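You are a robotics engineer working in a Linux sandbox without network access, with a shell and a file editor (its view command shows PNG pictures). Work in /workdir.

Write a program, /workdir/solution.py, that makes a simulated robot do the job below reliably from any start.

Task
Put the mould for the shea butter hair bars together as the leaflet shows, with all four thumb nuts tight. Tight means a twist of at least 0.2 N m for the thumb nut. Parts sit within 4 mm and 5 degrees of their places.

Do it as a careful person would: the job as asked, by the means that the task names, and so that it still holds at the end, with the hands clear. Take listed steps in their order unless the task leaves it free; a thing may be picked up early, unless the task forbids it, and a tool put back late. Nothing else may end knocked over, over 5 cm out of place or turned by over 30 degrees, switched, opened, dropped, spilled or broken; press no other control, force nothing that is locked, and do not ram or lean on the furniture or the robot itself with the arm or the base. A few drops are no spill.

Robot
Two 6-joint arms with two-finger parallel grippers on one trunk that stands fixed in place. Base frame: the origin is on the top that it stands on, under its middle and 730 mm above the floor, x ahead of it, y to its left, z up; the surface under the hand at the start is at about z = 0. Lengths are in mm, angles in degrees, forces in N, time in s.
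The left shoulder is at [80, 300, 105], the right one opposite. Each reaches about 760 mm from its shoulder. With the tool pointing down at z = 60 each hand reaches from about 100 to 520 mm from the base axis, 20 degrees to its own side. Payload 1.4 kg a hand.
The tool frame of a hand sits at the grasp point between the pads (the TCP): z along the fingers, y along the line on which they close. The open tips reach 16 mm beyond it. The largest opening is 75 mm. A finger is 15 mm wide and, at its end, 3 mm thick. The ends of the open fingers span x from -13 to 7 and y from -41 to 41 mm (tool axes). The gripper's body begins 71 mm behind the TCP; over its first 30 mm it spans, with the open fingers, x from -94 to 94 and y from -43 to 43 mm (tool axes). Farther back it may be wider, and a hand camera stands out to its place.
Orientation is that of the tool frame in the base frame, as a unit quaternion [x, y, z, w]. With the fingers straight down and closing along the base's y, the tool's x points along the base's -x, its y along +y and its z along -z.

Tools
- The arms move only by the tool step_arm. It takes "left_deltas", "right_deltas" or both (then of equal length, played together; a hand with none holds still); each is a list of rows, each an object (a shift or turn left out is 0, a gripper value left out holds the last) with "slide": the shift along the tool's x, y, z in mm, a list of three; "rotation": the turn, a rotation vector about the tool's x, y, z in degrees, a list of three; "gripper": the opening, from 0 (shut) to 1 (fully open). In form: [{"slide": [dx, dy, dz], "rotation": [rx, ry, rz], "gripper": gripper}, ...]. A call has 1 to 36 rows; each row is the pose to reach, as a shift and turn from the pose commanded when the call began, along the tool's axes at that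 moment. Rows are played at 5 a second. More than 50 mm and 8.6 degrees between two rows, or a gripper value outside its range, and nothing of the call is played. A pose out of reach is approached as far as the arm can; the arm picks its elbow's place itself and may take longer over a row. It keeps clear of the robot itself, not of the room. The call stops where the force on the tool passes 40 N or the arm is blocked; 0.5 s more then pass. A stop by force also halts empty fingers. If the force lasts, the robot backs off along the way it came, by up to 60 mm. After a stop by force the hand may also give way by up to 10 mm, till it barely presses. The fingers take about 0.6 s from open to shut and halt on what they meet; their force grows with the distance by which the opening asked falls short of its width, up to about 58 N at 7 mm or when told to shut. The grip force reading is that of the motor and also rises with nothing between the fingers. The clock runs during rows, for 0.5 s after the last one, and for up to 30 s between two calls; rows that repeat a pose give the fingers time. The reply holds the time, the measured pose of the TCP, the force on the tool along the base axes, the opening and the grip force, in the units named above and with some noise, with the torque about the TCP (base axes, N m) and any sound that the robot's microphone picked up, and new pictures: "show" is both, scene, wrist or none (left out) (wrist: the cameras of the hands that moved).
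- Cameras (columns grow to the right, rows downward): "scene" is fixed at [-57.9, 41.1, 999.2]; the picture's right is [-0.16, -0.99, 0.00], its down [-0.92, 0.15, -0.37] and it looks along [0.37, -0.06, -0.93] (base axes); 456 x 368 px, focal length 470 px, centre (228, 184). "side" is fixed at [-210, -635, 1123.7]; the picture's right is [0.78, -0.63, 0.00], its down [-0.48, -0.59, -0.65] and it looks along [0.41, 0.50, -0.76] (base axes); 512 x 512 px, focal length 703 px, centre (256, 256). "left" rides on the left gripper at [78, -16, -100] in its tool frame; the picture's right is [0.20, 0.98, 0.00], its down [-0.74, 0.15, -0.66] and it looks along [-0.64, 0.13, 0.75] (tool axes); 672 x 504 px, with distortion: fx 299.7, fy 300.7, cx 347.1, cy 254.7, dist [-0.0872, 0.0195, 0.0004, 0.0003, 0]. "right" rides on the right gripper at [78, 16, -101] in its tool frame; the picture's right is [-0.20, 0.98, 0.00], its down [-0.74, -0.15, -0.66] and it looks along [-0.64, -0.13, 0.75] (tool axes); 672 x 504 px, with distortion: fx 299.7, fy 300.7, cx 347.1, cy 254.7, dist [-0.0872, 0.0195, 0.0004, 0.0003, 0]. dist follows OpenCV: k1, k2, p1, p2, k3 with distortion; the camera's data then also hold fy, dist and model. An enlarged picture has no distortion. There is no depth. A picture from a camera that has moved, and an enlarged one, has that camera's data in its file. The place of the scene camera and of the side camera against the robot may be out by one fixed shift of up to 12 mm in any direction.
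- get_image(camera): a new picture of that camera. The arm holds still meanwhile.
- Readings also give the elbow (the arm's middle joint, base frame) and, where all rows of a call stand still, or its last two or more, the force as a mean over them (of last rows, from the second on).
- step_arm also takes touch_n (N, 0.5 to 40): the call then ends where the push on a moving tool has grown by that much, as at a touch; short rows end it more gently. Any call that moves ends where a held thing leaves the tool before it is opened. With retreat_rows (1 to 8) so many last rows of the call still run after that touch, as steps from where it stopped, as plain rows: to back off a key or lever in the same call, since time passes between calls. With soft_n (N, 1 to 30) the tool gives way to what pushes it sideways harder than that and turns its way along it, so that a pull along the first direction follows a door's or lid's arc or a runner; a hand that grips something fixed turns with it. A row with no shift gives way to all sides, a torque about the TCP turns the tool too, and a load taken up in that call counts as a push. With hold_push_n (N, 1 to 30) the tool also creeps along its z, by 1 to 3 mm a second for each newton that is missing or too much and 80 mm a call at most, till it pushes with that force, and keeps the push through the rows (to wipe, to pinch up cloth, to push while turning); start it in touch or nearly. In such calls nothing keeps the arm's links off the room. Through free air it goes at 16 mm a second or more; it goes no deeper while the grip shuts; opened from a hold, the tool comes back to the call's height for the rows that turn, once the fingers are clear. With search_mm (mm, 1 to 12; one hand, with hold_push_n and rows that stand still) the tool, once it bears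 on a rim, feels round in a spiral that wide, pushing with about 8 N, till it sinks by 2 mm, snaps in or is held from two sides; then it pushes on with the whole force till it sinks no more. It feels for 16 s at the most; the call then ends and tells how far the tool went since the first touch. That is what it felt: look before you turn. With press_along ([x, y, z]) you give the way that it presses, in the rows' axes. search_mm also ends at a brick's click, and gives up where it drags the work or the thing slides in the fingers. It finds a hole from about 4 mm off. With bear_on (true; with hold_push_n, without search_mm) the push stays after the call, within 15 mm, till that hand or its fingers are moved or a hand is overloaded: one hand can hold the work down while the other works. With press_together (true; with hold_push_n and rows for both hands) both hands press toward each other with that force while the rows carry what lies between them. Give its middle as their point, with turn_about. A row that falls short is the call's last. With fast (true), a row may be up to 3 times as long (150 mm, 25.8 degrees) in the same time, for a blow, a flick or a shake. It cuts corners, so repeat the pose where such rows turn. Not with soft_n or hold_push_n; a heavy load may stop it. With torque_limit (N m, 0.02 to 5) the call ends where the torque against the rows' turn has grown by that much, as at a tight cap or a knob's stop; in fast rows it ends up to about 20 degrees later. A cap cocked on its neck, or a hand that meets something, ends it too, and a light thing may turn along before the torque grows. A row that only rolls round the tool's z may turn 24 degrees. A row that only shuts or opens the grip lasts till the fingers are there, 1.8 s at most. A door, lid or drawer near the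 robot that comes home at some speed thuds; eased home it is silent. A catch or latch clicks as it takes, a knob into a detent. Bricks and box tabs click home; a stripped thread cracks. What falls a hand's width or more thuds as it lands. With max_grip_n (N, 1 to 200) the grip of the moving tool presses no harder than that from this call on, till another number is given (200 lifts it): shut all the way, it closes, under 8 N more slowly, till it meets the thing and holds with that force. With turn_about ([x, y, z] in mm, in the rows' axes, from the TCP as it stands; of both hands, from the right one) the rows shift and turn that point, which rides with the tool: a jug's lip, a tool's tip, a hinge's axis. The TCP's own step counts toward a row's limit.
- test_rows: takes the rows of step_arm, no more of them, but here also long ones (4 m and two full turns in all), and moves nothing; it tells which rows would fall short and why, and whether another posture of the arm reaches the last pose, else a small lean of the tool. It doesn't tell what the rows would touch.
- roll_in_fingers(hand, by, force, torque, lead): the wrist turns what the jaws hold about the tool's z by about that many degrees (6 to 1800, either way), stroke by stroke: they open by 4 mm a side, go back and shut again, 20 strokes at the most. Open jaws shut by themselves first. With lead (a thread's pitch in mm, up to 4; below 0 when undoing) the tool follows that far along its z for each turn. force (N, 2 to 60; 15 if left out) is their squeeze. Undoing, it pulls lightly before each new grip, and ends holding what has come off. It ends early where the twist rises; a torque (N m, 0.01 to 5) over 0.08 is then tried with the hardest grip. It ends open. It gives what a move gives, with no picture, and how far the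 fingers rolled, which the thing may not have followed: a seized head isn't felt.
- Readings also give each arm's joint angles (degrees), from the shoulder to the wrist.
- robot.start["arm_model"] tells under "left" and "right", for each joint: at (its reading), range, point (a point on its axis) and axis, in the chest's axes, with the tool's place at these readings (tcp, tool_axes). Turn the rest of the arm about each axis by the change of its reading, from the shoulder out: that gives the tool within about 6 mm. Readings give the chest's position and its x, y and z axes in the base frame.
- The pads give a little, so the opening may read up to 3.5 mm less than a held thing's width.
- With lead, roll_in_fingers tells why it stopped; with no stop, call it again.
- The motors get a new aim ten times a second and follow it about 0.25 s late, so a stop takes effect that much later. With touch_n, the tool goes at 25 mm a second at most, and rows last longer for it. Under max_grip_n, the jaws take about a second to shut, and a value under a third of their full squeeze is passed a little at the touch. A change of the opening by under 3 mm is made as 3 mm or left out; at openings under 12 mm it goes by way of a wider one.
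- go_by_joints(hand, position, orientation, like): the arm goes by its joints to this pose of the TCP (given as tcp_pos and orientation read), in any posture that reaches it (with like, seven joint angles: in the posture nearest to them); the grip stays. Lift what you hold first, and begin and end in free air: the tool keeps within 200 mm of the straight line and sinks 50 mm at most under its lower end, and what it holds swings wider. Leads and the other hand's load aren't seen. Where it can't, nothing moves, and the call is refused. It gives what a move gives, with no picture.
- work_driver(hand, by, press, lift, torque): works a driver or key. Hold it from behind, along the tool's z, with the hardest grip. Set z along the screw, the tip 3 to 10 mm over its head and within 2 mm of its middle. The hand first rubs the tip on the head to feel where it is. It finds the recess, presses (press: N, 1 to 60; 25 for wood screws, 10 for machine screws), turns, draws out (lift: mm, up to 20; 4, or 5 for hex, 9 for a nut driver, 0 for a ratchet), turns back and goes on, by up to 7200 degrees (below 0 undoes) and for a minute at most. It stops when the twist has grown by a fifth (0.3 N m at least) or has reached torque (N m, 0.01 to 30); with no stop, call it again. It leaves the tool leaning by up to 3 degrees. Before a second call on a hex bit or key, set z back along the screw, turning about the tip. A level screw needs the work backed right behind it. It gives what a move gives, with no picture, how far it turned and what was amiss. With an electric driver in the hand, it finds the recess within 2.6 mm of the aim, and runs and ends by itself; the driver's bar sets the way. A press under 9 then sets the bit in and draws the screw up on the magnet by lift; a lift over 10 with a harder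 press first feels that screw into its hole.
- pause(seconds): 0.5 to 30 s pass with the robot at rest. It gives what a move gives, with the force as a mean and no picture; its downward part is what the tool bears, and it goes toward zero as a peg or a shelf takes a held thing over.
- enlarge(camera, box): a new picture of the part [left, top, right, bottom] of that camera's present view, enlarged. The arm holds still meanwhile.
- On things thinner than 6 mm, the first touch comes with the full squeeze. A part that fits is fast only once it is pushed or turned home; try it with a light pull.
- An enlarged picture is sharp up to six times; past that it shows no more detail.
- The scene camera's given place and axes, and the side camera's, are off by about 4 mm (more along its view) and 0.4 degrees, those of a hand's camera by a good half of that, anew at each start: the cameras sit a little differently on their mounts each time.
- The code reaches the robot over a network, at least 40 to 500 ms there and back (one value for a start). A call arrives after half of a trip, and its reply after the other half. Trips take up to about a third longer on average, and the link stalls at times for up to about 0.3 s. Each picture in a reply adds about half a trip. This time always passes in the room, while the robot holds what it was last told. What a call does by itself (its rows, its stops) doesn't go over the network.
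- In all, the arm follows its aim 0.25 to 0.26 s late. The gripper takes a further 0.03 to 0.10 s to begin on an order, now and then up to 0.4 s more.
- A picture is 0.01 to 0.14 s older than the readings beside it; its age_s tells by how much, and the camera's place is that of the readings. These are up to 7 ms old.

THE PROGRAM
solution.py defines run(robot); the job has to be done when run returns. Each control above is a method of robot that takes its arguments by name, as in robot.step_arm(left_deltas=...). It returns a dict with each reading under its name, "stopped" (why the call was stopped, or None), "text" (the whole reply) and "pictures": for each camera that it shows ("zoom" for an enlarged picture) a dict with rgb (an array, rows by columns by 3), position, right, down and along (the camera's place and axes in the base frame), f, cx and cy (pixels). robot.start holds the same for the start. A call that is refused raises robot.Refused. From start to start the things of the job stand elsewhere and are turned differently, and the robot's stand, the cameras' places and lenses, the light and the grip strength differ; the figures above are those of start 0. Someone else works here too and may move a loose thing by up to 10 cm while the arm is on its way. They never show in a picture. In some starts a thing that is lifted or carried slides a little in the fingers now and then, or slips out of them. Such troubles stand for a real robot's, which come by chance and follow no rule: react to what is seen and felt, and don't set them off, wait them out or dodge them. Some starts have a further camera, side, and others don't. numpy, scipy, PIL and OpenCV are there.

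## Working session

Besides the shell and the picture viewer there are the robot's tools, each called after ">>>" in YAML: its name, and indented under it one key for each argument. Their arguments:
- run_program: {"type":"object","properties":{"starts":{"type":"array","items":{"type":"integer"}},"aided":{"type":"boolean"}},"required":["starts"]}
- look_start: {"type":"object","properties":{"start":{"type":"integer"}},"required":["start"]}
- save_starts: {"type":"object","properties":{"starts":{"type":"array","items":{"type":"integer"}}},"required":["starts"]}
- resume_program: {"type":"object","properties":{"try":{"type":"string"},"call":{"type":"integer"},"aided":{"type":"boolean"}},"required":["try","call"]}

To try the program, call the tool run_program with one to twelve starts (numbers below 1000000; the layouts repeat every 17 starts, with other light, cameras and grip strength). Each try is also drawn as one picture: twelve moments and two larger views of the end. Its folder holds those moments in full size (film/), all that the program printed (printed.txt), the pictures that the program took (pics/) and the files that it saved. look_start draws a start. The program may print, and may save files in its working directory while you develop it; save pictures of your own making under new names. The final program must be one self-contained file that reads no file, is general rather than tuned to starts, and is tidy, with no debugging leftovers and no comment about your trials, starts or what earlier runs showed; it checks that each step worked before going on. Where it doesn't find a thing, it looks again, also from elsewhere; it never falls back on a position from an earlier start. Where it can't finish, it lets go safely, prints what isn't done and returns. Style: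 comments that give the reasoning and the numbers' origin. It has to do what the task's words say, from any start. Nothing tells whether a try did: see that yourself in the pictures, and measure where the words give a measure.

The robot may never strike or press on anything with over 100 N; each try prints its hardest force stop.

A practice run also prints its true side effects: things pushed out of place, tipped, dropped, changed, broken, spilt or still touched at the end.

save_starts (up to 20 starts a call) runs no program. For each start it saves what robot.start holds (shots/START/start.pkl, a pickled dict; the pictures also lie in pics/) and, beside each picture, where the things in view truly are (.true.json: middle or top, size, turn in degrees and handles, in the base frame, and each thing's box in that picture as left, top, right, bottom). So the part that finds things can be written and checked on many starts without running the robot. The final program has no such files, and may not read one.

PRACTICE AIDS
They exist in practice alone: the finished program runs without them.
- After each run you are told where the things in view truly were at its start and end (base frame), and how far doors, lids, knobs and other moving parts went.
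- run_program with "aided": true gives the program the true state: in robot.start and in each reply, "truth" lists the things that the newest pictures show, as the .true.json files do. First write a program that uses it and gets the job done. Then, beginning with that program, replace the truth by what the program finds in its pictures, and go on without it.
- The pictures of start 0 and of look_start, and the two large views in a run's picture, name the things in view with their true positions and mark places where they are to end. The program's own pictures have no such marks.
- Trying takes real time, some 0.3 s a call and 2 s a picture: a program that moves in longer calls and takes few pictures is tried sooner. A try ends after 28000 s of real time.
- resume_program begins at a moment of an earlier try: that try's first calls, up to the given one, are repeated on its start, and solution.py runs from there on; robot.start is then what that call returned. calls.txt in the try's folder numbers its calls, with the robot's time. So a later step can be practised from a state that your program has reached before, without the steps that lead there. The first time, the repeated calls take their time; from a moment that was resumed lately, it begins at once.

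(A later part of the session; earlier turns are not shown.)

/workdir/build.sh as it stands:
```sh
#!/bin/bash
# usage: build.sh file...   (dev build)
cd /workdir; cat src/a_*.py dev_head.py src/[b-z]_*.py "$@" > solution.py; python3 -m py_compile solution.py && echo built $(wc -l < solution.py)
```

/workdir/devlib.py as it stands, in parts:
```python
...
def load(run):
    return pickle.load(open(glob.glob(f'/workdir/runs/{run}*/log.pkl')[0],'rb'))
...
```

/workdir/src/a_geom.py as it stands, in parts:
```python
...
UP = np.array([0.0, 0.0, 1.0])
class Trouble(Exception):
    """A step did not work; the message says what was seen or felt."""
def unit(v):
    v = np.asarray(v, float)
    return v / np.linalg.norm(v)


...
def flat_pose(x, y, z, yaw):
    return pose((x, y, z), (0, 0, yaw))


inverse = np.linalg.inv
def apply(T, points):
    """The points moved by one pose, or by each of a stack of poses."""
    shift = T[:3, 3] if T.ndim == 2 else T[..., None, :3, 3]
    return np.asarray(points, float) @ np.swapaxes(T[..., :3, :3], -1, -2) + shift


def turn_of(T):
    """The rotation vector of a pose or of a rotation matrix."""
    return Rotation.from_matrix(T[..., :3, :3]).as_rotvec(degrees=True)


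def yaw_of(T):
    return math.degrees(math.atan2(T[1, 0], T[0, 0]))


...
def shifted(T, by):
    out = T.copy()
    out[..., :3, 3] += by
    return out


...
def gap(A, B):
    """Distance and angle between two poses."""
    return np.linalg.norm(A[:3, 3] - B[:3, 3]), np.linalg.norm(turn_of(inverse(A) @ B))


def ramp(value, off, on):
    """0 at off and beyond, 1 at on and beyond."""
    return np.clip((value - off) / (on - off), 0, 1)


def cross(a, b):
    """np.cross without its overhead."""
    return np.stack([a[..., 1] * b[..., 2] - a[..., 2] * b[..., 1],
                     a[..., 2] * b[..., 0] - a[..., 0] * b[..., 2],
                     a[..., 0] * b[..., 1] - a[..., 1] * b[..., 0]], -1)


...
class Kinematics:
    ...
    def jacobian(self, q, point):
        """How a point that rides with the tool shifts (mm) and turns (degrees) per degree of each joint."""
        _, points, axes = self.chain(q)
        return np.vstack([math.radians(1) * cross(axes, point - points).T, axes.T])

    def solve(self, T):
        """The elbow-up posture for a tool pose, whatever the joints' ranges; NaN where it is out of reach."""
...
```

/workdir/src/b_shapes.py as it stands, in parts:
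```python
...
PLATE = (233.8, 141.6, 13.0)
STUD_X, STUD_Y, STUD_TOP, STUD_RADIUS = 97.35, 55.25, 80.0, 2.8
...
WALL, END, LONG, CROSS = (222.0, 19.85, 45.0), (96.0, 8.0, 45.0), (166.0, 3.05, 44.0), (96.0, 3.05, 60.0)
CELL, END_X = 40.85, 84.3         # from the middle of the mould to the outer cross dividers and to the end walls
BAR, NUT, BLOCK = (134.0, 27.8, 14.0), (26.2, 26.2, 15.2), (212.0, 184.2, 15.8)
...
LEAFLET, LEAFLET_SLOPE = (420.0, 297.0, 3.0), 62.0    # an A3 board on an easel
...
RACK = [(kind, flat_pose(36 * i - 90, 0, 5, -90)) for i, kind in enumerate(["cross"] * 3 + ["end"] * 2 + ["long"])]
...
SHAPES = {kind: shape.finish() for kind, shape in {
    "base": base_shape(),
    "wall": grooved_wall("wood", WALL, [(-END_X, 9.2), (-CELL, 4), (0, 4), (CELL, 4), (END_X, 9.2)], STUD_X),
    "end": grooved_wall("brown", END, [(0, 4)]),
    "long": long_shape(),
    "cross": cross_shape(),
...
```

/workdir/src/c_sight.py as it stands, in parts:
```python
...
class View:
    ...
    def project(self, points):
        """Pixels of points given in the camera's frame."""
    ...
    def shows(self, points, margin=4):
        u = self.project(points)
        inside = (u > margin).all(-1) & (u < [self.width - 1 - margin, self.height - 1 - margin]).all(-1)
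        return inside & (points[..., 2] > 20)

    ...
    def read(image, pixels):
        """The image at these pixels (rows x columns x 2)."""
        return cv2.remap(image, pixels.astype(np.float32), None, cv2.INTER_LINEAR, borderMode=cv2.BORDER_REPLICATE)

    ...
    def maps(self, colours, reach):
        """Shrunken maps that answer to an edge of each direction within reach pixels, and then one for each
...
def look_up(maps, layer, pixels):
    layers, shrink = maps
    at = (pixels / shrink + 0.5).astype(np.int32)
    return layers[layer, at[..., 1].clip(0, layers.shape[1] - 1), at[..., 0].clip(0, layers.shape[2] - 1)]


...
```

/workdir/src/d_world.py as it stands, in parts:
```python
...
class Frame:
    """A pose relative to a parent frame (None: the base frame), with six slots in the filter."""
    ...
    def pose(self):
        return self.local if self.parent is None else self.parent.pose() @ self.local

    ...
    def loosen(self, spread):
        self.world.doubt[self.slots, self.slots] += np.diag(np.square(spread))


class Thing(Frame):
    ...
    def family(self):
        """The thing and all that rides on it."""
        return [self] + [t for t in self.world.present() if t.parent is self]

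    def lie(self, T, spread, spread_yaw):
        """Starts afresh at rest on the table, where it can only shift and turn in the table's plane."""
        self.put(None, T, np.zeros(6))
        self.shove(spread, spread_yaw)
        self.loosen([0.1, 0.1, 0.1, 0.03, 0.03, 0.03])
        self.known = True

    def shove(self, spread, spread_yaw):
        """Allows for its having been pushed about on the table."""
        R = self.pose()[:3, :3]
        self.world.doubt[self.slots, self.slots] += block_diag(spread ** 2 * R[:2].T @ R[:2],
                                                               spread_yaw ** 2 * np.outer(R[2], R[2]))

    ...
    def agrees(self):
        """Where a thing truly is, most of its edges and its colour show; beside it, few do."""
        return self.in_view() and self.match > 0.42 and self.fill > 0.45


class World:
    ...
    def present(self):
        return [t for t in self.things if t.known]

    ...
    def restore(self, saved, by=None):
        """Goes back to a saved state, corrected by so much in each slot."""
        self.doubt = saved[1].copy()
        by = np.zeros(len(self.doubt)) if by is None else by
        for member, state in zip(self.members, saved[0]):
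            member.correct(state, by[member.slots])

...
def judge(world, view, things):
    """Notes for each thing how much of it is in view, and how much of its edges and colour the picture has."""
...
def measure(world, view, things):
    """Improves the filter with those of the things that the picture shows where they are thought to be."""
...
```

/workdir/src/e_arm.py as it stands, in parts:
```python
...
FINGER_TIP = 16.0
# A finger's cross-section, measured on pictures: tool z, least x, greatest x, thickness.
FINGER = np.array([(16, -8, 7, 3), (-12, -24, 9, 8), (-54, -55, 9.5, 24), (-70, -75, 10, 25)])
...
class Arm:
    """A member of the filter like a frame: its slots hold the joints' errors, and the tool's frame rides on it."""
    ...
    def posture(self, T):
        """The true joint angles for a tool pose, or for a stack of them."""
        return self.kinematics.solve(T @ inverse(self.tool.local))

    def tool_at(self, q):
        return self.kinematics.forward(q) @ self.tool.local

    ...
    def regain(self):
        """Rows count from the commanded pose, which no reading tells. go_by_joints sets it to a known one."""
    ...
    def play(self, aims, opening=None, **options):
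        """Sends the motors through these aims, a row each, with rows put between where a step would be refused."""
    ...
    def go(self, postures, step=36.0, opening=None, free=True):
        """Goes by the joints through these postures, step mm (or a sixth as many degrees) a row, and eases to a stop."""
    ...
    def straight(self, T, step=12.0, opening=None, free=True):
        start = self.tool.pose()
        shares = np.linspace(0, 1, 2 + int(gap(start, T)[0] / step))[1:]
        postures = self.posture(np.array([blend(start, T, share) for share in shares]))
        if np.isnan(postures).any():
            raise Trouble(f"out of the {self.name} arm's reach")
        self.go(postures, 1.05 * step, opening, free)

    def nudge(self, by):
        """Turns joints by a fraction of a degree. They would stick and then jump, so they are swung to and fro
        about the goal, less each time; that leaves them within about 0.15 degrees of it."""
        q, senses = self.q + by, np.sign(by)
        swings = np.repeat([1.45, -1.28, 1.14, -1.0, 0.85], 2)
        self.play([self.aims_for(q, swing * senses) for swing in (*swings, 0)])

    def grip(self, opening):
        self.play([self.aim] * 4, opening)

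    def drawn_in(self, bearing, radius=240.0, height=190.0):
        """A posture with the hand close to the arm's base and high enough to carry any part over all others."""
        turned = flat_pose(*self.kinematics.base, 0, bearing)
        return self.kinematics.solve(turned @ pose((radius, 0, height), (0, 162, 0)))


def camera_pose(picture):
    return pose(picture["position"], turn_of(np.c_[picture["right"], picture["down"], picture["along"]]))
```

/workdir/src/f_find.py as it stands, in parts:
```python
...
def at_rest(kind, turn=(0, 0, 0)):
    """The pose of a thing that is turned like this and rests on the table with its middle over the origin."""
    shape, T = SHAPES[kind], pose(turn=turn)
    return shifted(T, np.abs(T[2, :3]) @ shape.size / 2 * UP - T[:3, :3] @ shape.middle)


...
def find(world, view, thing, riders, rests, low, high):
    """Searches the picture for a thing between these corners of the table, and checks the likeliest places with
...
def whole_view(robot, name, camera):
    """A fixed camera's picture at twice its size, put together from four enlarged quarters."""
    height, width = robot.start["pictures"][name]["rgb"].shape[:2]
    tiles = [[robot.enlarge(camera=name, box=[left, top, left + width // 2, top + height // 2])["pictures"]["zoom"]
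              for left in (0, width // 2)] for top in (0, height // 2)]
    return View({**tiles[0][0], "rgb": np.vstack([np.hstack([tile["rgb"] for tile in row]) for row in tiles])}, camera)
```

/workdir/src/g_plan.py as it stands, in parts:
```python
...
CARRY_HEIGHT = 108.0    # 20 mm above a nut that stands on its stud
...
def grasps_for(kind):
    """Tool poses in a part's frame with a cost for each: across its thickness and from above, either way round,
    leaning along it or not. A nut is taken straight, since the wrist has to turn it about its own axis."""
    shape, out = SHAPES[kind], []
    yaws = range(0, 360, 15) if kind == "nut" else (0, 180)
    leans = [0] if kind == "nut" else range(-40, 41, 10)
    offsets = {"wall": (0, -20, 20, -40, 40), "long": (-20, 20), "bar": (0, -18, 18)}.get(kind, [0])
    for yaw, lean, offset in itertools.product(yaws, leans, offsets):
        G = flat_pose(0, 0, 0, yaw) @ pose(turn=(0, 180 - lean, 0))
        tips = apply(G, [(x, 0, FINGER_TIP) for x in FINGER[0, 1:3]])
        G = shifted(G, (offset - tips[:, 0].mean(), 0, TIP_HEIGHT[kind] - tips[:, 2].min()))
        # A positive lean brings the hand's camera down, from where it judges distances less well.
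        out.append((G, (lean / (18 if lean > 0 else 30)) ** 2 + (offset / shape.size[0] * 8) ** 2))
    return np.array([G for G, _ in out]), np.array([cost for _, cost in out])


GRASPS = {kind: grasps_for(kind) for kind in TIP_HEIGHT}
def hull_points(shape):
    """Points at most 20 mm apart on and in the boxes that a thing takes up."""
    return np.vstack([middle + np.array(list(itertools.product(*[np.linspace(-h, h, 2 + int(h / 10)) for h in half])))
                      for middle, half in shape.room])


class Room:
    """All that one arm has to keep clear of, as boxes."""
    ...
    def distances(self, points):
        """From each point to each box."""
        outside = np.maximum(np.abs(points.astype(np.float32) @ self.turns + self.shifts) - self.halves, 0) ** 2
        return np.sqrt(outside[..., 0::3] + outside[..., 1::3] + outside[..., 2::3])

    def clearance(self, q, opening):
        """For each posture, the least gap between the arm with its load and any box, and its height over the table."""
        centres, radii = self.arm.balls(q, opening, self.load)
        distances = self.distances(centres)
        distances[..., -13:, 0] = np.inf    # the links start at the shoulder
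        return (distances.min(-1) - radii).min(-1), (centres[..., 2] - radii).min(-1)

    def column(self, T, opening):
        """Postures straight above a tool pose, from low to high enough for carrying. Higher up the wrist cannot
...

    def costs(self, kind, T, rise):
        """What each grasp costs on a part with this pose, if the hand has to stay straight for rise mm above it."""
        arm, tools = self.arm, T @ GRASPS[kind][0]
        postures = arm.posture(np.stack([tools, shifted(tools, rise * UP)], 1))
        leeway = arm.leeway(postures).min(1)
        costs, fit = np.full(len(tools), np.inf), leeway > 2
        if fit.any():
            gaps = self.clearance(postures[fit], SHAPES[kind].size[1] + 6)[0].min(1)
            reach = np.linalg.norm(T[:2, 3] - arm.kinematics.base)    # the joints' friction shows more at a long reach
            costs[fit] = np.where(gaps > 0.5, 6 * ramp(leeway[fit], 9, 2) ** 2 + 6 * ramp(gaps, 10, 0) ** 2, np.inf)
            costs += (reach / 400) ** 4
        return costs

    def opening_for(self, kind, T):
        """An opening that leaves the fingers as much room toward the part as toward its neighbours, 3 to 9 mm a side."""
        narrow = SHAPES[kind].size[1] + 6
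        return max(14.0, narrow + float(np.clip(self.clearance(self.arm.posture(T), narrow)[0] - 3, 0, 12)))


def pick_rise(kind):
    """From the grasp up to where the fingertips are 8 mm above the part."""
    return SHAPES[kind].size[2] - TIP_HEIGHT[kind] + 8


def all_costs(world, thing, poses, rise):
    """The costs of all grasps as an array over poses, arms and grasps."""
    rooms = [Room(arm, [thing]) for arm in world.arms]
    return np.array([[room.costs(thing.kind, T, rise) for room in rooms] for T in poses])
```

```bash
cd /workdir && python3 - <<'EOF'
import re
s=open('src/g_plan.py').read()
old=s[s.index('    def costs(self, kind, T, rise):'):s.index('    def opening_for')]
new='''    def costs(self, kind, tools, rise):
        """What each of these tool poses on a part costs, if the hand has to stay straight for rise mm above it."""
        arm = self.arm
        postures = arm.posture(np.stack([tools, shifted(tools, rise * UP)], -3))
        leeway = arm.leeway(postures).min(-1)
        costs, fit = np.full(leeway.shape, np.inf), leeway > 2
        if fit.any():
            gaps = self.clearance(postures[fit], SHAPES[kind].size[1] + 6)[0].min(-1)
            costs[fit] = np.where(gaps > 0.5, 6 * ramp(leeway[fit], 9, 2) ** 2 + 6 * ramp(gaps, 10, 0) ** 2, np.inf)
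        reach = np.linalg.norm(tools[..., :2, 3] - arm.kinematics.base, axis=-1)
        return costs + (reach / 400) ** 4    # the joints' friction shows more at a long reach

'''
s=s.replace(old,new)
old=s[s.index('def all_costs'):]
new='''def grasp_costs(thing, poses, rise):
    """The costs of all grasps on a part with each of these poses, as an array over poses, arms and grasps."""
    rooms = [Room(arm, [thing]) for arm in thing.world.arms]
    return np.array([[room.costs(thing.kind, T @ GRASPS[thing.kind][0], rise) for room in rooms] for T in poses])
'''
s=s.replace(old,new).replace('range(0, 360, 15) if kind','range(0, 360, 20) if kind')
open('src/g_plan.py','w').write(s)
EOF
cat > src/h_survey.py <<'EOF'


# ----------------------------------------------------------------------------------------------
# The bench: the things on it, and looking for them.
# ----------------------------------------------------------------------------------------------
TABLE = (-120, -800), (760, 950)                  # the corners of all that the arms could reach
IN_RACK = [0.8, 0.4, 0.2, 1.2, 0.2, 0.4]          # a part's play in its slot
# Bearing and radius of the hands while the fixed cameras look. Behind the robot they hide least; what they do
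# hide shows in one of the other stances.
STANCES = [(140, 400), (95, 240), (30, 200)]


class Bench:
    def __init__(self, robot):
        self.robot, self.world = robot, World()
        self.arms = [Arm(robot, self.world, name) for name in ("left", "right")]
        self.cameras = {name: Frame(self.world, None, camera_pose(picture), [8, 8, 10, 0.45, 0.45, 0.45])
                        for name, picture in robot.start["pictures"].items() if name in ("scene", "side")}
        self.leaflets = [Thing(self.world, "leaflet") for _ in range(2)]    # another job's leaflet stands beside ours
        self.block, self.base = Thing(self.world, "block"), Thing(self.world, "base")
        self.parts = [Thing(self.world, kind) for kind, _ in RACK]
        for part, (_, slot) in zip(self.parts, RACK):
            part.put(self.block, slot, IN_RACK)
        self.parts += [Thing(self.world, kind) for kind in ["wall"] * 2 + ["bar"] * 2 + ["nut"] * 4]
        self.overview = None

    def riders(self, thing):
        return [part for part in self.parts if part.parent is thing]

    def missing(self):
        return [t for t in [self.block, self.base] + self.parts if not t.known and t.parent is None]

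    def rise(self, arm):
        """Lifts a hand, with what it holds, to the height for carrying."""
        arm.regain()
        room = Room(arm)
        if room.clearance(arm.q, arm.opening)[1] < CARRY_HEIGHT - 12:
            arm.go(room.column(arm.tool.pose(), arm.opening))

    def travel(self, arm, goal, opening=None):
        self.rise(arm)
        arm.go(Room(arm).way(goal, max(arm.opening, opening or 0)), opening=opening)

    def withdraw(self, arm, bearing=95, radius=240):
        """Turns an arm to its own side, out of the other one's way."""
        goal = arm.drawn_in(math.copysign(bearing, arm.kinematics.base[1]), radius)
        if np.abs(goal - arm.q).max() > 5:
            self.travel(arm, goal)

    def park(self):
        """The first move, made before anything is known: up and inward, which is away from all that stands here."""
        for arm in self.arms:
            arm.regain()
            arm.go([np.r_[arm.drawn_in(arm.q[0] * arm.kinematics.signs[0])[:5], arm.q[5]],
                    arm.drawn_in(math.copysign(STANCES[0][0], arm.kinematics.base[1]))])

    def find_missing(self, view, low, high):
        for thing in self.missing():
            find(self.world, view, thing, self.riders(thing), [at_rest(thing.kind)], low, high)
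        TRACE("view", self, view, "find")  # DBG

    def survey(self):
        """Looks for all that is not known: with the fixed cameras first, then with each hand's all round its arm."""
        for stance in STANCES:
            for arm in self.arms:
                self.withdraw(arm, *stance)
            for name, camera in self.cameras.items():
                view = whole_view(self.robot, name, camera)
                if self.overview is None:
                    self.overview = view
                    for leaflet in self.leaflets:
                        find(self.world, view, leaflet, [], [at_rest("leaflet", (LEAFLET_SLOPE, 0, 0))], *TABLE)
                        leaflet.known &= leaflet.pose()[0, 2] < -0.7    # a leaflet faces the robot
                else:
                    measure(self.world, view, self.world.present())
                self.find_missing(view, *TABLE)
                if not self.missing():
                    return
        for arm, other in (self.arms, self.arms[::-1]):
            self.withdraw(other)
            for bearing in math.copysign(1, arm.kinematics.base[1]) * np.arange(-60, 101, 40):
                turned = flat_pose(*arm.kinematics.base, 0, bearing)
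                self.travel(arm, arm.posture(turned @ pose((210, 0, 160), (0, 178, 0))))
                view, middle = self.look(arm), apply(turned, (320, 0, 0))[:2]
                self.find_missing(view, middle - 240, middle + 240)
                if not self.missing():
                    return
        raise Trouble("not found: " + ", ".join(t.kind for t in self.missing()))

    def look(self, arm, things=None):
        """Measures with a hand's camera. If what the hand holds has slid in the fingers, that is taken in."""
        world, view = self.world, arm.view()
        things = things or [t for t in world.present() if t.kind != "leaflet"]
        if arm.held:
            saved, before = world.save(), arm.held.local
            arm.held.loosen([6, 0, 6, 0, 6, 0])
            measure(world, view, [arm.held])
            distance, angle = gap(before, arm.held.local)
            TRACE("say", f"in hand {distance:.1f} mm {angle:.1f} deg, match {arm.held.match:.2f}")  # DBG
            if not arm.held.agrees() or (distance < 2 and angle < 2):
                world.restore(saved)
            arm.held.loosen([0.3, 0.02, 0.3, 0.02, 0.3, 0.02])
        measure(world, view, things)
        TRACE("view", self, view, arm.name)  # DBG
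        return view

    def sight(self, arm, thing, things=None):
        """Measures a thing with a hand's camera. If someone has moved it, looks for it: close by, then within
        the 100 mm that it may have gone and as far again as it is long, then all over the bench."""
        view = self.look(arm, things)
        if thing.agrees():
            return
        loose = thing.parent or thing
        loose.shove(8, 5)
        measure(self.world, view, loose.family())
        if thing.agrees():
            return
        middle = loose.middle()[:2]
        find(self.world, view, loose, self.riders(loose), [at_rest(loose.kind)], middle - 150, middle + 150)
        TRACE("view", self, view, "refind")  # DBG
        raise Trouble(f"the {loose.kind} is not where it was")
EOF
cat > src/i_job.py <<'EOF'


# ----------------------------------------------------------------------------------------------
# The job.
# ----------------------------------------------------------------------------------------------
FLOOR = PLATE[2]
RIM = FLOOR + WALL[2]
# The leaflet's steps with the places on the base. The walls' grooves (at their -y) face inward.
STEPS = {
    "wall": [flat_pose(0, side * STUD_Y, FLOOR, 90 - 90 * side) for side in (1, -1)],
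    "end": [flat_pose(side * END_X, 0, FLOOR, -90 * side) for side in (1, -1)],
    "long": [flat_pose(0, 0, FLOOR, 0)],
    "cross": [flat_pose(x, 0, FLOOR, 90) for x in (0, -CELL, CELL)],
    "bar": [flat_pose(side * STUD_X, 0, RIM, 90) for side in (1, -1)],
    "nut": [flat_pose(x, y, RIM + BAR[2], 0) for x in (-STUD_X, STUD_X) for y in (-STUD_Y, STUD_Y)]}
# The height at which a part meets what guides it, and the turns that leave it the same.
ENTRY = {"wall": STUD_TOP, "end": RIM, "long": RIM, "cross": RIM, "bar": STUD_TOP, "nut": STUD_TOP}
GUIDES = {"end": "wall", "long": "end", "cross": "wall"}
TURNS = {"wall": [0], "end": [0], "long": [0, 180], "cross": [0, 180], "bar": [0, 180], "nut": range(0, 360, 20)}
HOVER = 7.0                # a move ends up to 3 mm low
SECOND_GRASP = 6.0         # the cost of putting a part down and taking it again
# The studs and grooves take a part that is up to 1.4 mm off. Where it does not go in, these aims are tried in turn.
AIMS = [(0, 0), (0, 0), (0, 1.2), (0, -1.2), (1.4, 0), (-1.4, 0)]


class Job(Bench):
    def free_places(self, kind):
        taken_places = [part.local[:2, 3] for part in self.riders(self.base) if part.kind == kind]
        return [P for P in STEPS[kind] if all(np.linalg.norm(P[:2, 3] - there) > 15 for there in taken_places)]

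    def seat(self, kind, place):
        """Where a part ends. One that goes into grooves is lined up with them, as their walls have play."""
        guides = [part for part in self.riders(self.base) if part.kind == GUIDES.get(kind)]
        if guides:
            notches = np.vstack([apply(inverse(place) @ guide.local, guide.shape.notches) for guide in guides])
            first, last = sorted(notches[np.abs(notches[:, 1]) < 10], key=lambda notch: notch[0])
            middle, way = (first + last) / 2, last - first
            place = place @ flat_pose(middle[0], middle[1], 0, math.degrees(math.atan2(way[1], way[0])))
        return self.base.pose() @ place

    def plan(self, kind):
        """The part to take next, the arm and grasp for it, and its place; or else, as its place, a spot on the
        table from where it can be taken better. All parts of the kind are weighed, so that the last one fits too."""
        parts = [part for part in self.parts if part.kind == kind and part.parent is not self.base]
        places, (grasps, own) = self.free_places(kind), GRASPS[kind]
        take = np.array([grasp_costs(part, [part.pose()], pick_rise(kind))[0] + own for part in parts])
        put = np.array([grasp_costs(parts[0], [self.base.pose() @ P @ flat_pose(0, 0, 0, yaw) for yaw in TURNS[kind]],
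                                    ENTRY[kind] + HOVER - P[2, 3]).min(0) for P in places])
        both = take[:, None] + put[None]
        direct = both.min((2, 3))
        twice = take.min((1, 2))[:, None] + (put + own).min((1, 2)) + SECOND_GRASP + 99 * (kind in ("end", "long", "cross"))
        least = np.minimum(np.minimum(direct, twice), 999)
        order = min(itertools.permutations(range(len(places))), key=lambda o: least[range(len(o)), o].sum())
        i, j = min(enumerate(order), key=lambda pair: least[pair])
        best, spot = both[i, j], None
        if twice[i, j] < min(direct[i, j], 99):
            spots = self.spots(parts[i])
            there = grasp_costs(parts[i], spots, pick_rise(kind))
            totals = take[i] + there + (there + own + put[j]).min((1, 2))[:, None, None] + SECOND_GRASP - 2
            if len(spots) and totals.min() < direct[i, j]:
                k = np.argmin(totals.min((1, 2)))
                best, spot = totals[k], spots[k]
        if not np.isfinite(best.min()):
            raise Trouble(f"no hand can bring the {kind} to its place")
        a, g = np.unravel_index(np.argmin(best), best.shape)
        TRACE("say", f"plan {kind} {self.arms[a].name} cost {best.min():.1f} spot {spot is not None} grasp {grasps[g][:3, 3]} {grasps[g][:3, 2]}")  # DBG
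        return parts[i], self.arms[a], grasps[g], places[j], spot

    def spots(self, part):
        """Poses for a part on the table, 30 mm from all known things and where the first picture shows it bare."""
        places = [(x, y, yaw) for x in range(100, 460, 35) for y in self.base.middle()[1] + np.arange(-420, 421, 35)
                  for yaw in ([0] if part.kind == "nut" else range(0, 360, 20))]
        poses = np.array([flat_pose(x, y, 0, yaw) for x, y, yaw in places])
        points, room = hull_points(part.shape), Room(self.arms[0], [part])
        points = apply(poses, points[points[:, 2] < 1])
        poses = poses[[room.distances(footprint).min() > 30 for footprint in points]]
        edges, shrink = self.overview.maps([], 8)
        seen = apply(inverse(self.overview.camera.pose()) @ poses, hull_points(part.shape) * (1, 1, 0))
        busy = look_up((edges.max(0)[None], shrink), 0, self.overview.project(seen)).max(1)
        poses = poses[self.overview.shows(seen, 10).all(1) & (busy < 0.15)]
        return poses[self.world.random.permutation(len(poses))[:200]]

    def steer(self, arm, point, shift, yaw):
        """Shifts a point that rides with the hand a little, level, and turns it. The wrist's joints do it finest."""
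        J = arm.kinematics.jacobian(arm.q, point)[[0, 1, 5], 3:] * np.c_[[1, 1, 2]]
        arm.nudge(np.r_[0, 0, 0, np.linalg.solve(J.T @ J + 0.02 * np.eye(3), J.T @ (*shift[:2], 2 * yaw))])

    def descend(self, arm, T, opening):
        """From the height for carrying straight down to a tool pose."""
        above = [q for q in Room(arm).column(T, opening) if arm.tool_at(q)[2, 3] < arm.tool.pose()[2, 3] - 10]
        goal = arm.posture(T)
        if arm.leeway(goal) < 0.5:
            raise Trouble(f"out of the {arm.name} arm's reach")
        arm.go([*above[::-1], goal], 20)

    def pick(self, arm, part, grasp):
        kind, rise = part.kind, pick_rise(part.kind) * UP
        opening = Room(arm, [part]).opening_for(kind, part.pose() @ grasp)
        slack = (opening - part.shape.size[1]) / 2
        self.travel(arm, Room(arm).column(part.pose() @ grasp, opening)[-1], opening)
        self.sight(arm, part)
        for _ in range(4):
            self.descend(arm, shifted(part.pose() @ grasp, rise), opening)
            self.sight(arm, part)
            miss = inverse(shifted(part.pose() @ grasp, rise)) @ arm.tool.pose()
            TRACE("say", f"near {miss[:3, 3]} {turn_of(miss)}")  # DBG
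            if abs(miss[1, 3]) < max(slack - 1.5, 2) and np.linalg.norm(miss[:3, 3]) < 6:
                break
        arm.straight(part.pose() @ grasp, 8)
        for _ in range(3):
            self.sight(arm, part)
            goal, tool = part.pose() @ grasp, arm.tool.pose()
            miss, turn = goal[:3, 3] - tool[:3, 3], turn_of(goal @ inverse(tool))
            TRACE("say", f"at grasp {miss} {turn}")  # DBG
            if miss[2] < -5:
                raise Trouble(f"the fingers did not get down beside the {kind}")
            if abs(miss @ tool[:3, 1]) < 1.3 and np.linalg.norm(miss[:2]) < 2.5 and abs(turn[2]) < 1.5:
                break
            self.steer(arm, tool[:3, 3], miss, turn[2])
        local = inverse(arm.tool.pose()) @ part.pose()
        arm.grip(0)
        if not max(0.8, part.shape.size[1] - 4) < arm.opening < part.shape.size[1] + 2:    # the pads give by up to 3.5
            width = arm.opening
            arm.grip(opening)
            raise Trouble(f"the fingers shut to {width:.1f} mm on the {kind}")
        # The jaws have squared the part and brought it to their middle.
        across = np.array([0, 1.0 if kind == "nut" else np.sign(local[1, 1]), 0])
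        upward = unit(local[:3, 2] * (1, 0, 1))
        local[:3, :3], local[1, 3] = np.c_[cross(across, upward), across, upward], 0
        if part.parent:
            part.parent.shove(1, 0.5)
        part.put(arm.tool, local, [0.7, 0.25, 0.7, 0.25, 0.7, 0.25])
        arm.held = part
        arm.straight(shifted(arm.tool.pose(), 16 * UP), 6, free=False)

    def bring(self, arm, poses, rise):
        """Carries the held part to above the best of these poses, and returns that one's number."""
        self.rise(arm)
        room = Room(arm)
        room.load = room.load[:0]
        costs = room.costs(arm.held.kind, np.array(poses) @ inverse(arm.held.local), rise)
        best = int(np.argmin(costs))
        entry = shifted(poses[best], (rise - HOVER) * UP) @ inverse(arm.held.local)
        self.travel(arm, Room(arm).column(entry, arm.opening)[-1])
        return best

    def let_go(self, arm):
        """Opens the fingers and lifts them clear of the part."""
        part, arm.held = arm.held, None
        arm.grip(Room(arm, [part]).opening_for(part.kind, arm.tool.pose()))
        arm.go(Room(arm).column(arm.tool.pose(), arm.opening)[:2], 10, free=False)

    def set_down(self, arm, spot):
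        part = arm.held
        self.bring(arm, [spot], 20)
        self.look(arm)
        self.descend(arm, shifted(spot, 12 * UP) @ inverse(part.local), arm.opening)
        self.look(arm)
        arm.straight(shifted(spot, -1.5 * UP) @ inverse(part.local), 5, free=False)
        part.lie(flat_pose(*part.pose()[:2, 3], 0, yaw_of(part.pose())), 2, 2)
        self.let_go(arm)
        self.sight(arm, part)

    def check(self, arm):
        """Measures the held part against the mould."""
        self.sight(arm, self.base, self.base.family() + [arm.held])
        if not arm.held.agrees():
            raise Trouble(f"the {arm.held.kind} does not show in the hand")

    def shoulder(self, arm, q, T):
        """The turn of the joints by which the shoulder alone lifts a part by 1 mm, and the shift that goes with it.
        With the other joints stuck in their friction, that is the straightest short move the arm can make."""
        shift = arm.kinematics.jacobian(q, T[:3, 3])[:3, 1]
        return np.eye(6)[1] / shift[2], shift / shift[2]

    def line_up(self, arm, place, aim):
        """Brings the held part to where the shoulder alone will lower it into its guides."""
        part, half = arm.held, arm.held.shape.size[0] / 2
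        for _ in range(9):
            goal = shifted(self.seat(part.kind, place), (ENTRY[part.kind] - place[2, 3]) * UP) @ pose((*aim, 0))
            T, q = part.pose(), arm.posture(goal @ inverse(part.local))
            height = T[2, 3] - goal[2, 3]
            lift, shift = self.shoulder(arm, arm.q, T)
            landing = arm.tool_at(arm.q - height * lift) @ part.local
            miss, turn = goal[:3, 3] - landing[:3, 3], turn_of(goal @ inverse(landing))
            yaw = 0 if part.kind == "nut" else turn[2]
            worst = np.linalg.norm(miss[:2]) + half * abs(math.radians(yaw))
            TRACE("say", f"line up {miss} {turn} height {height:.1f} worst {worst:.2f} leeway {arm.leeway(q):.1f}")  # DBG
            if worst > 5 or not 2.5 < height < 12 or np.linalg.norm(turn[:2]) > 2:
                if arm.leeway(q) < -1:
                    raise Trouble(f"the {part.kind} cannot be held straight over its place")
                arm.go([q + HOVER * self.shoulder(arm, q, goal)[0]], 12)
            elif worst > 0.75:
                self.steer(arm, T[:3, 3], miss, yaw)
            else:
                return
            self.check(arm)

    def height_of(self, part):
        """Of the highest point of a part's underside over the base."""
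        T = inverse(self.base.pose()) @ part.pose()
        return T[2, 3] + abs(T[2, 0]) * part.shape.size[0] / 2

    def insert(self, arm, place):
        part, kind = arm.held, arm.held.kind
        options = [place @ flat_pose(0, 0, 0, yaw) for yaw in TURNS[kind]]
        rise = ENTRY[kind] - place[2, 3]
        place = options[self.bring(arm, [self.base.pose() @ P for P in options], rise + HOVER)]
        self.check(arm)
        for aim in AIMS:
            self.line_up(arm, place, aim)
            lift = self.shoulder(arm, arm.q, part.pose())[0]
            arm.go([arm.q - (self.height_of(part) - ENTRY[kind] + 6) * lift], 4, free=False)
            self.base.shove(0.3, 0.15)
            self.check(arm)
            TRACE("say", f"dipped {self.height_of(part) - ENTRY[kind]:.1f} {(inverse(self.seat(kind, place)) @ part.pose())[:3, 3]}")  # DBG
            if kind == "nut":
                return self.screw(arm, place)
            if self.height_of(part) < ENTRY[kind] - 3:
                break
            arm.go([arm.q + HOVER * lift], 5, free=False)
            self.check(arm)
        else:
            raise Trouble(f"the {kind} does not go in")
        for press in (1, 3, 6):
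            arm.straight(shifted(self.seat(kind, place), -press * UP) @ inverse(part.local), 7, free=False)
            self.base.shove(1, 0.5)
            self.check(arm)
            TRACE("say", f"lowered {(inverse(self.seat(kind, place)) @ part.pose())[:3, 3]} {self.height_of(part) - place[2, 3]:.1f}")  # DBG
            if self.height_of(part) < place[2, 3] + 2.5:
                break
        part.put(self.base, inverse(self.base.pose()) @ self.seat(kind, place), [0.7, 0.6, 2, 0.7, 1, 0.4])
        self.let_go(arm)
        self.base.shove(1, 0.5)
        self.sight(arm, self.base, self.base.family())
        miss = inverse(place) @ part.local
        TRACE("say", f"placed {miss[:3, 3]} {turn_of(miss)} match {part.match:.2f}")  # DBG
        if not part.agrees() or gap(place, part.local)[0] > 3:
            raise Trouble(f"the {kind} does not sit in its place")
        part.put(self.base, place @ flat_pose(*miss[:2, 3], 0, yaw_of(miss)), [0.4, 0.3, 0.1, 0.3, 0.05, 0.2])

    def screw(self, arm, place):
        raise SystemExit

    def step(self, kind):
        if self.missing():
            self.survey()
        part, arm, grasp, place, spot = self.plan(kind)
        self.withdraw(self.arms[arm is self.arms[0]])
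        self.pick(arm, part, grasp)
        if spot is None:
            self.insert(arm, place)
        else:
            self.set_down(arm, spot)

    def assemble(self):
        for kind in STEPS:
            troubles = 0
            while self.free_places(kind):
                TRACE("checkpoint", self, kind)  # DBG
                try:
                    self.step(kind)
                except Trouble as trouble:
                    print(trouble)
                    TRACE("say", f"TROUBLE {trouble}")  # DBG
                    troubles += 1
                    if troubles > 3 or any(arm.held for arm in self.arms):
                        raise
EOF
cat > dev_head.py <<'EOF'
import pickle, os, time, sys, traceback, io
LOG=[]; DEV={'calls':0,'t':0,'f':None,'on':False,'replies':[]}
np.set_printoptions(precision=1,suppress=True,linewidth=200)
class Rec:
    def __init__(s,robot): s.robot=robot; s.start=robot.start; s.Refused=robot.Refused
    def __getattr__(s,name):
        f=getattr(s.robot,name)
        def call(**k):
            r=f(**k); DEV['calls']+=1; DEV['t']=r.get('time_s',DEV['t'])
            DEV['replies'].append((name,k,{a:b for a,b in r.items() if a!='pictures'}))
            if r.get('stopped') or 'sound' in r['text'] or 'heard' in r['text'] or name not in('step_arm','get_image','enlarge','go_by_joints'): TRACE('say',name+' -> '+' | '.join(l for l in r['text'].split('\n') if not l.startswith(('left_','right_','chest','time_s'))))
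            return r
        return call
class Pk(pickle.Pickler):
    def persistent_id(s,o):
        if isinstance(o,Rec): return ('robot',)
        if isinstance(o,Shape): return ('shape',[k for k,v in SHAPES.items() if v is o][0])
        if isinstance(o,type) and globals().get(o.__name__) is o and o.__module__==Rec.__module__: return ('class',o.__name__)
def dump(o,name):
    with open(name,'wb') as f: Pk(f).dump(o)
def undump(name,robot=None):
    class U(pickle.Unpickler):
        def persistent_load(s,p): return robot if p[0]=='robot' else SHAPES[p[1]] if p[0]=='shape' else globals()[p[1]]
    return U(open(name,'rb')).load()
def TRACE(tag,*a):
    if not DEV['on']:
        LOG.append((tag,)+a); return
    if DEV['f'] is None: DEV['f']=open('log.txt','w')
    if tag=='say': print('%4d %6.1f'%(DEV['calls'],DEV['t']),*a,file=DEV['f'],flush=True)
    elif tag=='view':
        b,v,name=a; im=v.rgb.copy(); m=getattr(v,'marks',None)
        if name in('find','refind'):
            th=b.world.present(); keep=[(t.count,t.match,t.fill) for t in th]; judge(b.world,v,th); m=v.marks
            for t,k in zip(th,keep): t.count,t.match,t.fill=k
        if m is not None:
            for u,f in zip(m.pixels[m.on_edge],m.found[m.on_edge]): cv2.circle(im,(int(u[0]*16),int(u[1]*16)),12,(0,255,0) if f>.5 else (255,0,0),-1,cv2.LINE_AA,4)
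        cv2.imwrite('o%04d.jpg'%DEV['calls'],im[...,::-1],[cv2.IMWRITE_JPEG_QUALITY,88])
        TRACE('say','  view',name,' '.join('%s%d/%d/%d'%(t.kind[:2],t.count,100*t.match,100*t.fill) for t in b.world.present() if t.count and (m is None or t in m.things or not t.agrees())))
    elif tag=='checkpoint':
        ov=a[0].overview; 
        if ov is not None: ov.kept={}; ov.marks=None; sm=ov.smooth; ov.smooth=None
        dump(a[0],'ck%04d.pkl'%DEV['calls']); TRACE('say','CHECKPOINT',a[1])
        if ov is not None: ov.smooth=sm
    elif tag in('move','follow'):
        s=a[0]; LOG.append((tag,s.name,DEV['calls'],s.reading.copy(),s.aim.copy(),s.q.copy(),s.reply[s.name+'_contact_force'],s.reply[s.name+'_moment'])+a[1:])
def restore_job(name,robot=None):
    j=undump(name,robot)
    if j.overview is not None: j.overview.smooth=cv2.GaussianBlur(j.overview.rgb.astype(np.float32),(0,0),0.7)
    return j
def save(): pickle.dump((LOG,DEV['replies']),open('log.pkl','wb'))
def dev_run(robot,body):
    DEV['on']=True
    try: body(Rec(robot))
    except SystemExit: print('exit')
    except Exception: print(traceback.format_exc()[-600:]); TRACE('say',traceback.format_exc())
    finally: save(); print('calls',DEV['calls'],'time',DEV['t'],'cpu %.0f'%time.process_time())
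EOF
cat > r_survey.py <<'EOF'
def run(robot):
    def body(robot):
        j=Job(robot); j.park(); j.survey(); TRACE('checkpoint',j,'survey')
    dev_run(robot,body)
EOF
./build.sh r_survey.py
```

```text
built 1777
```

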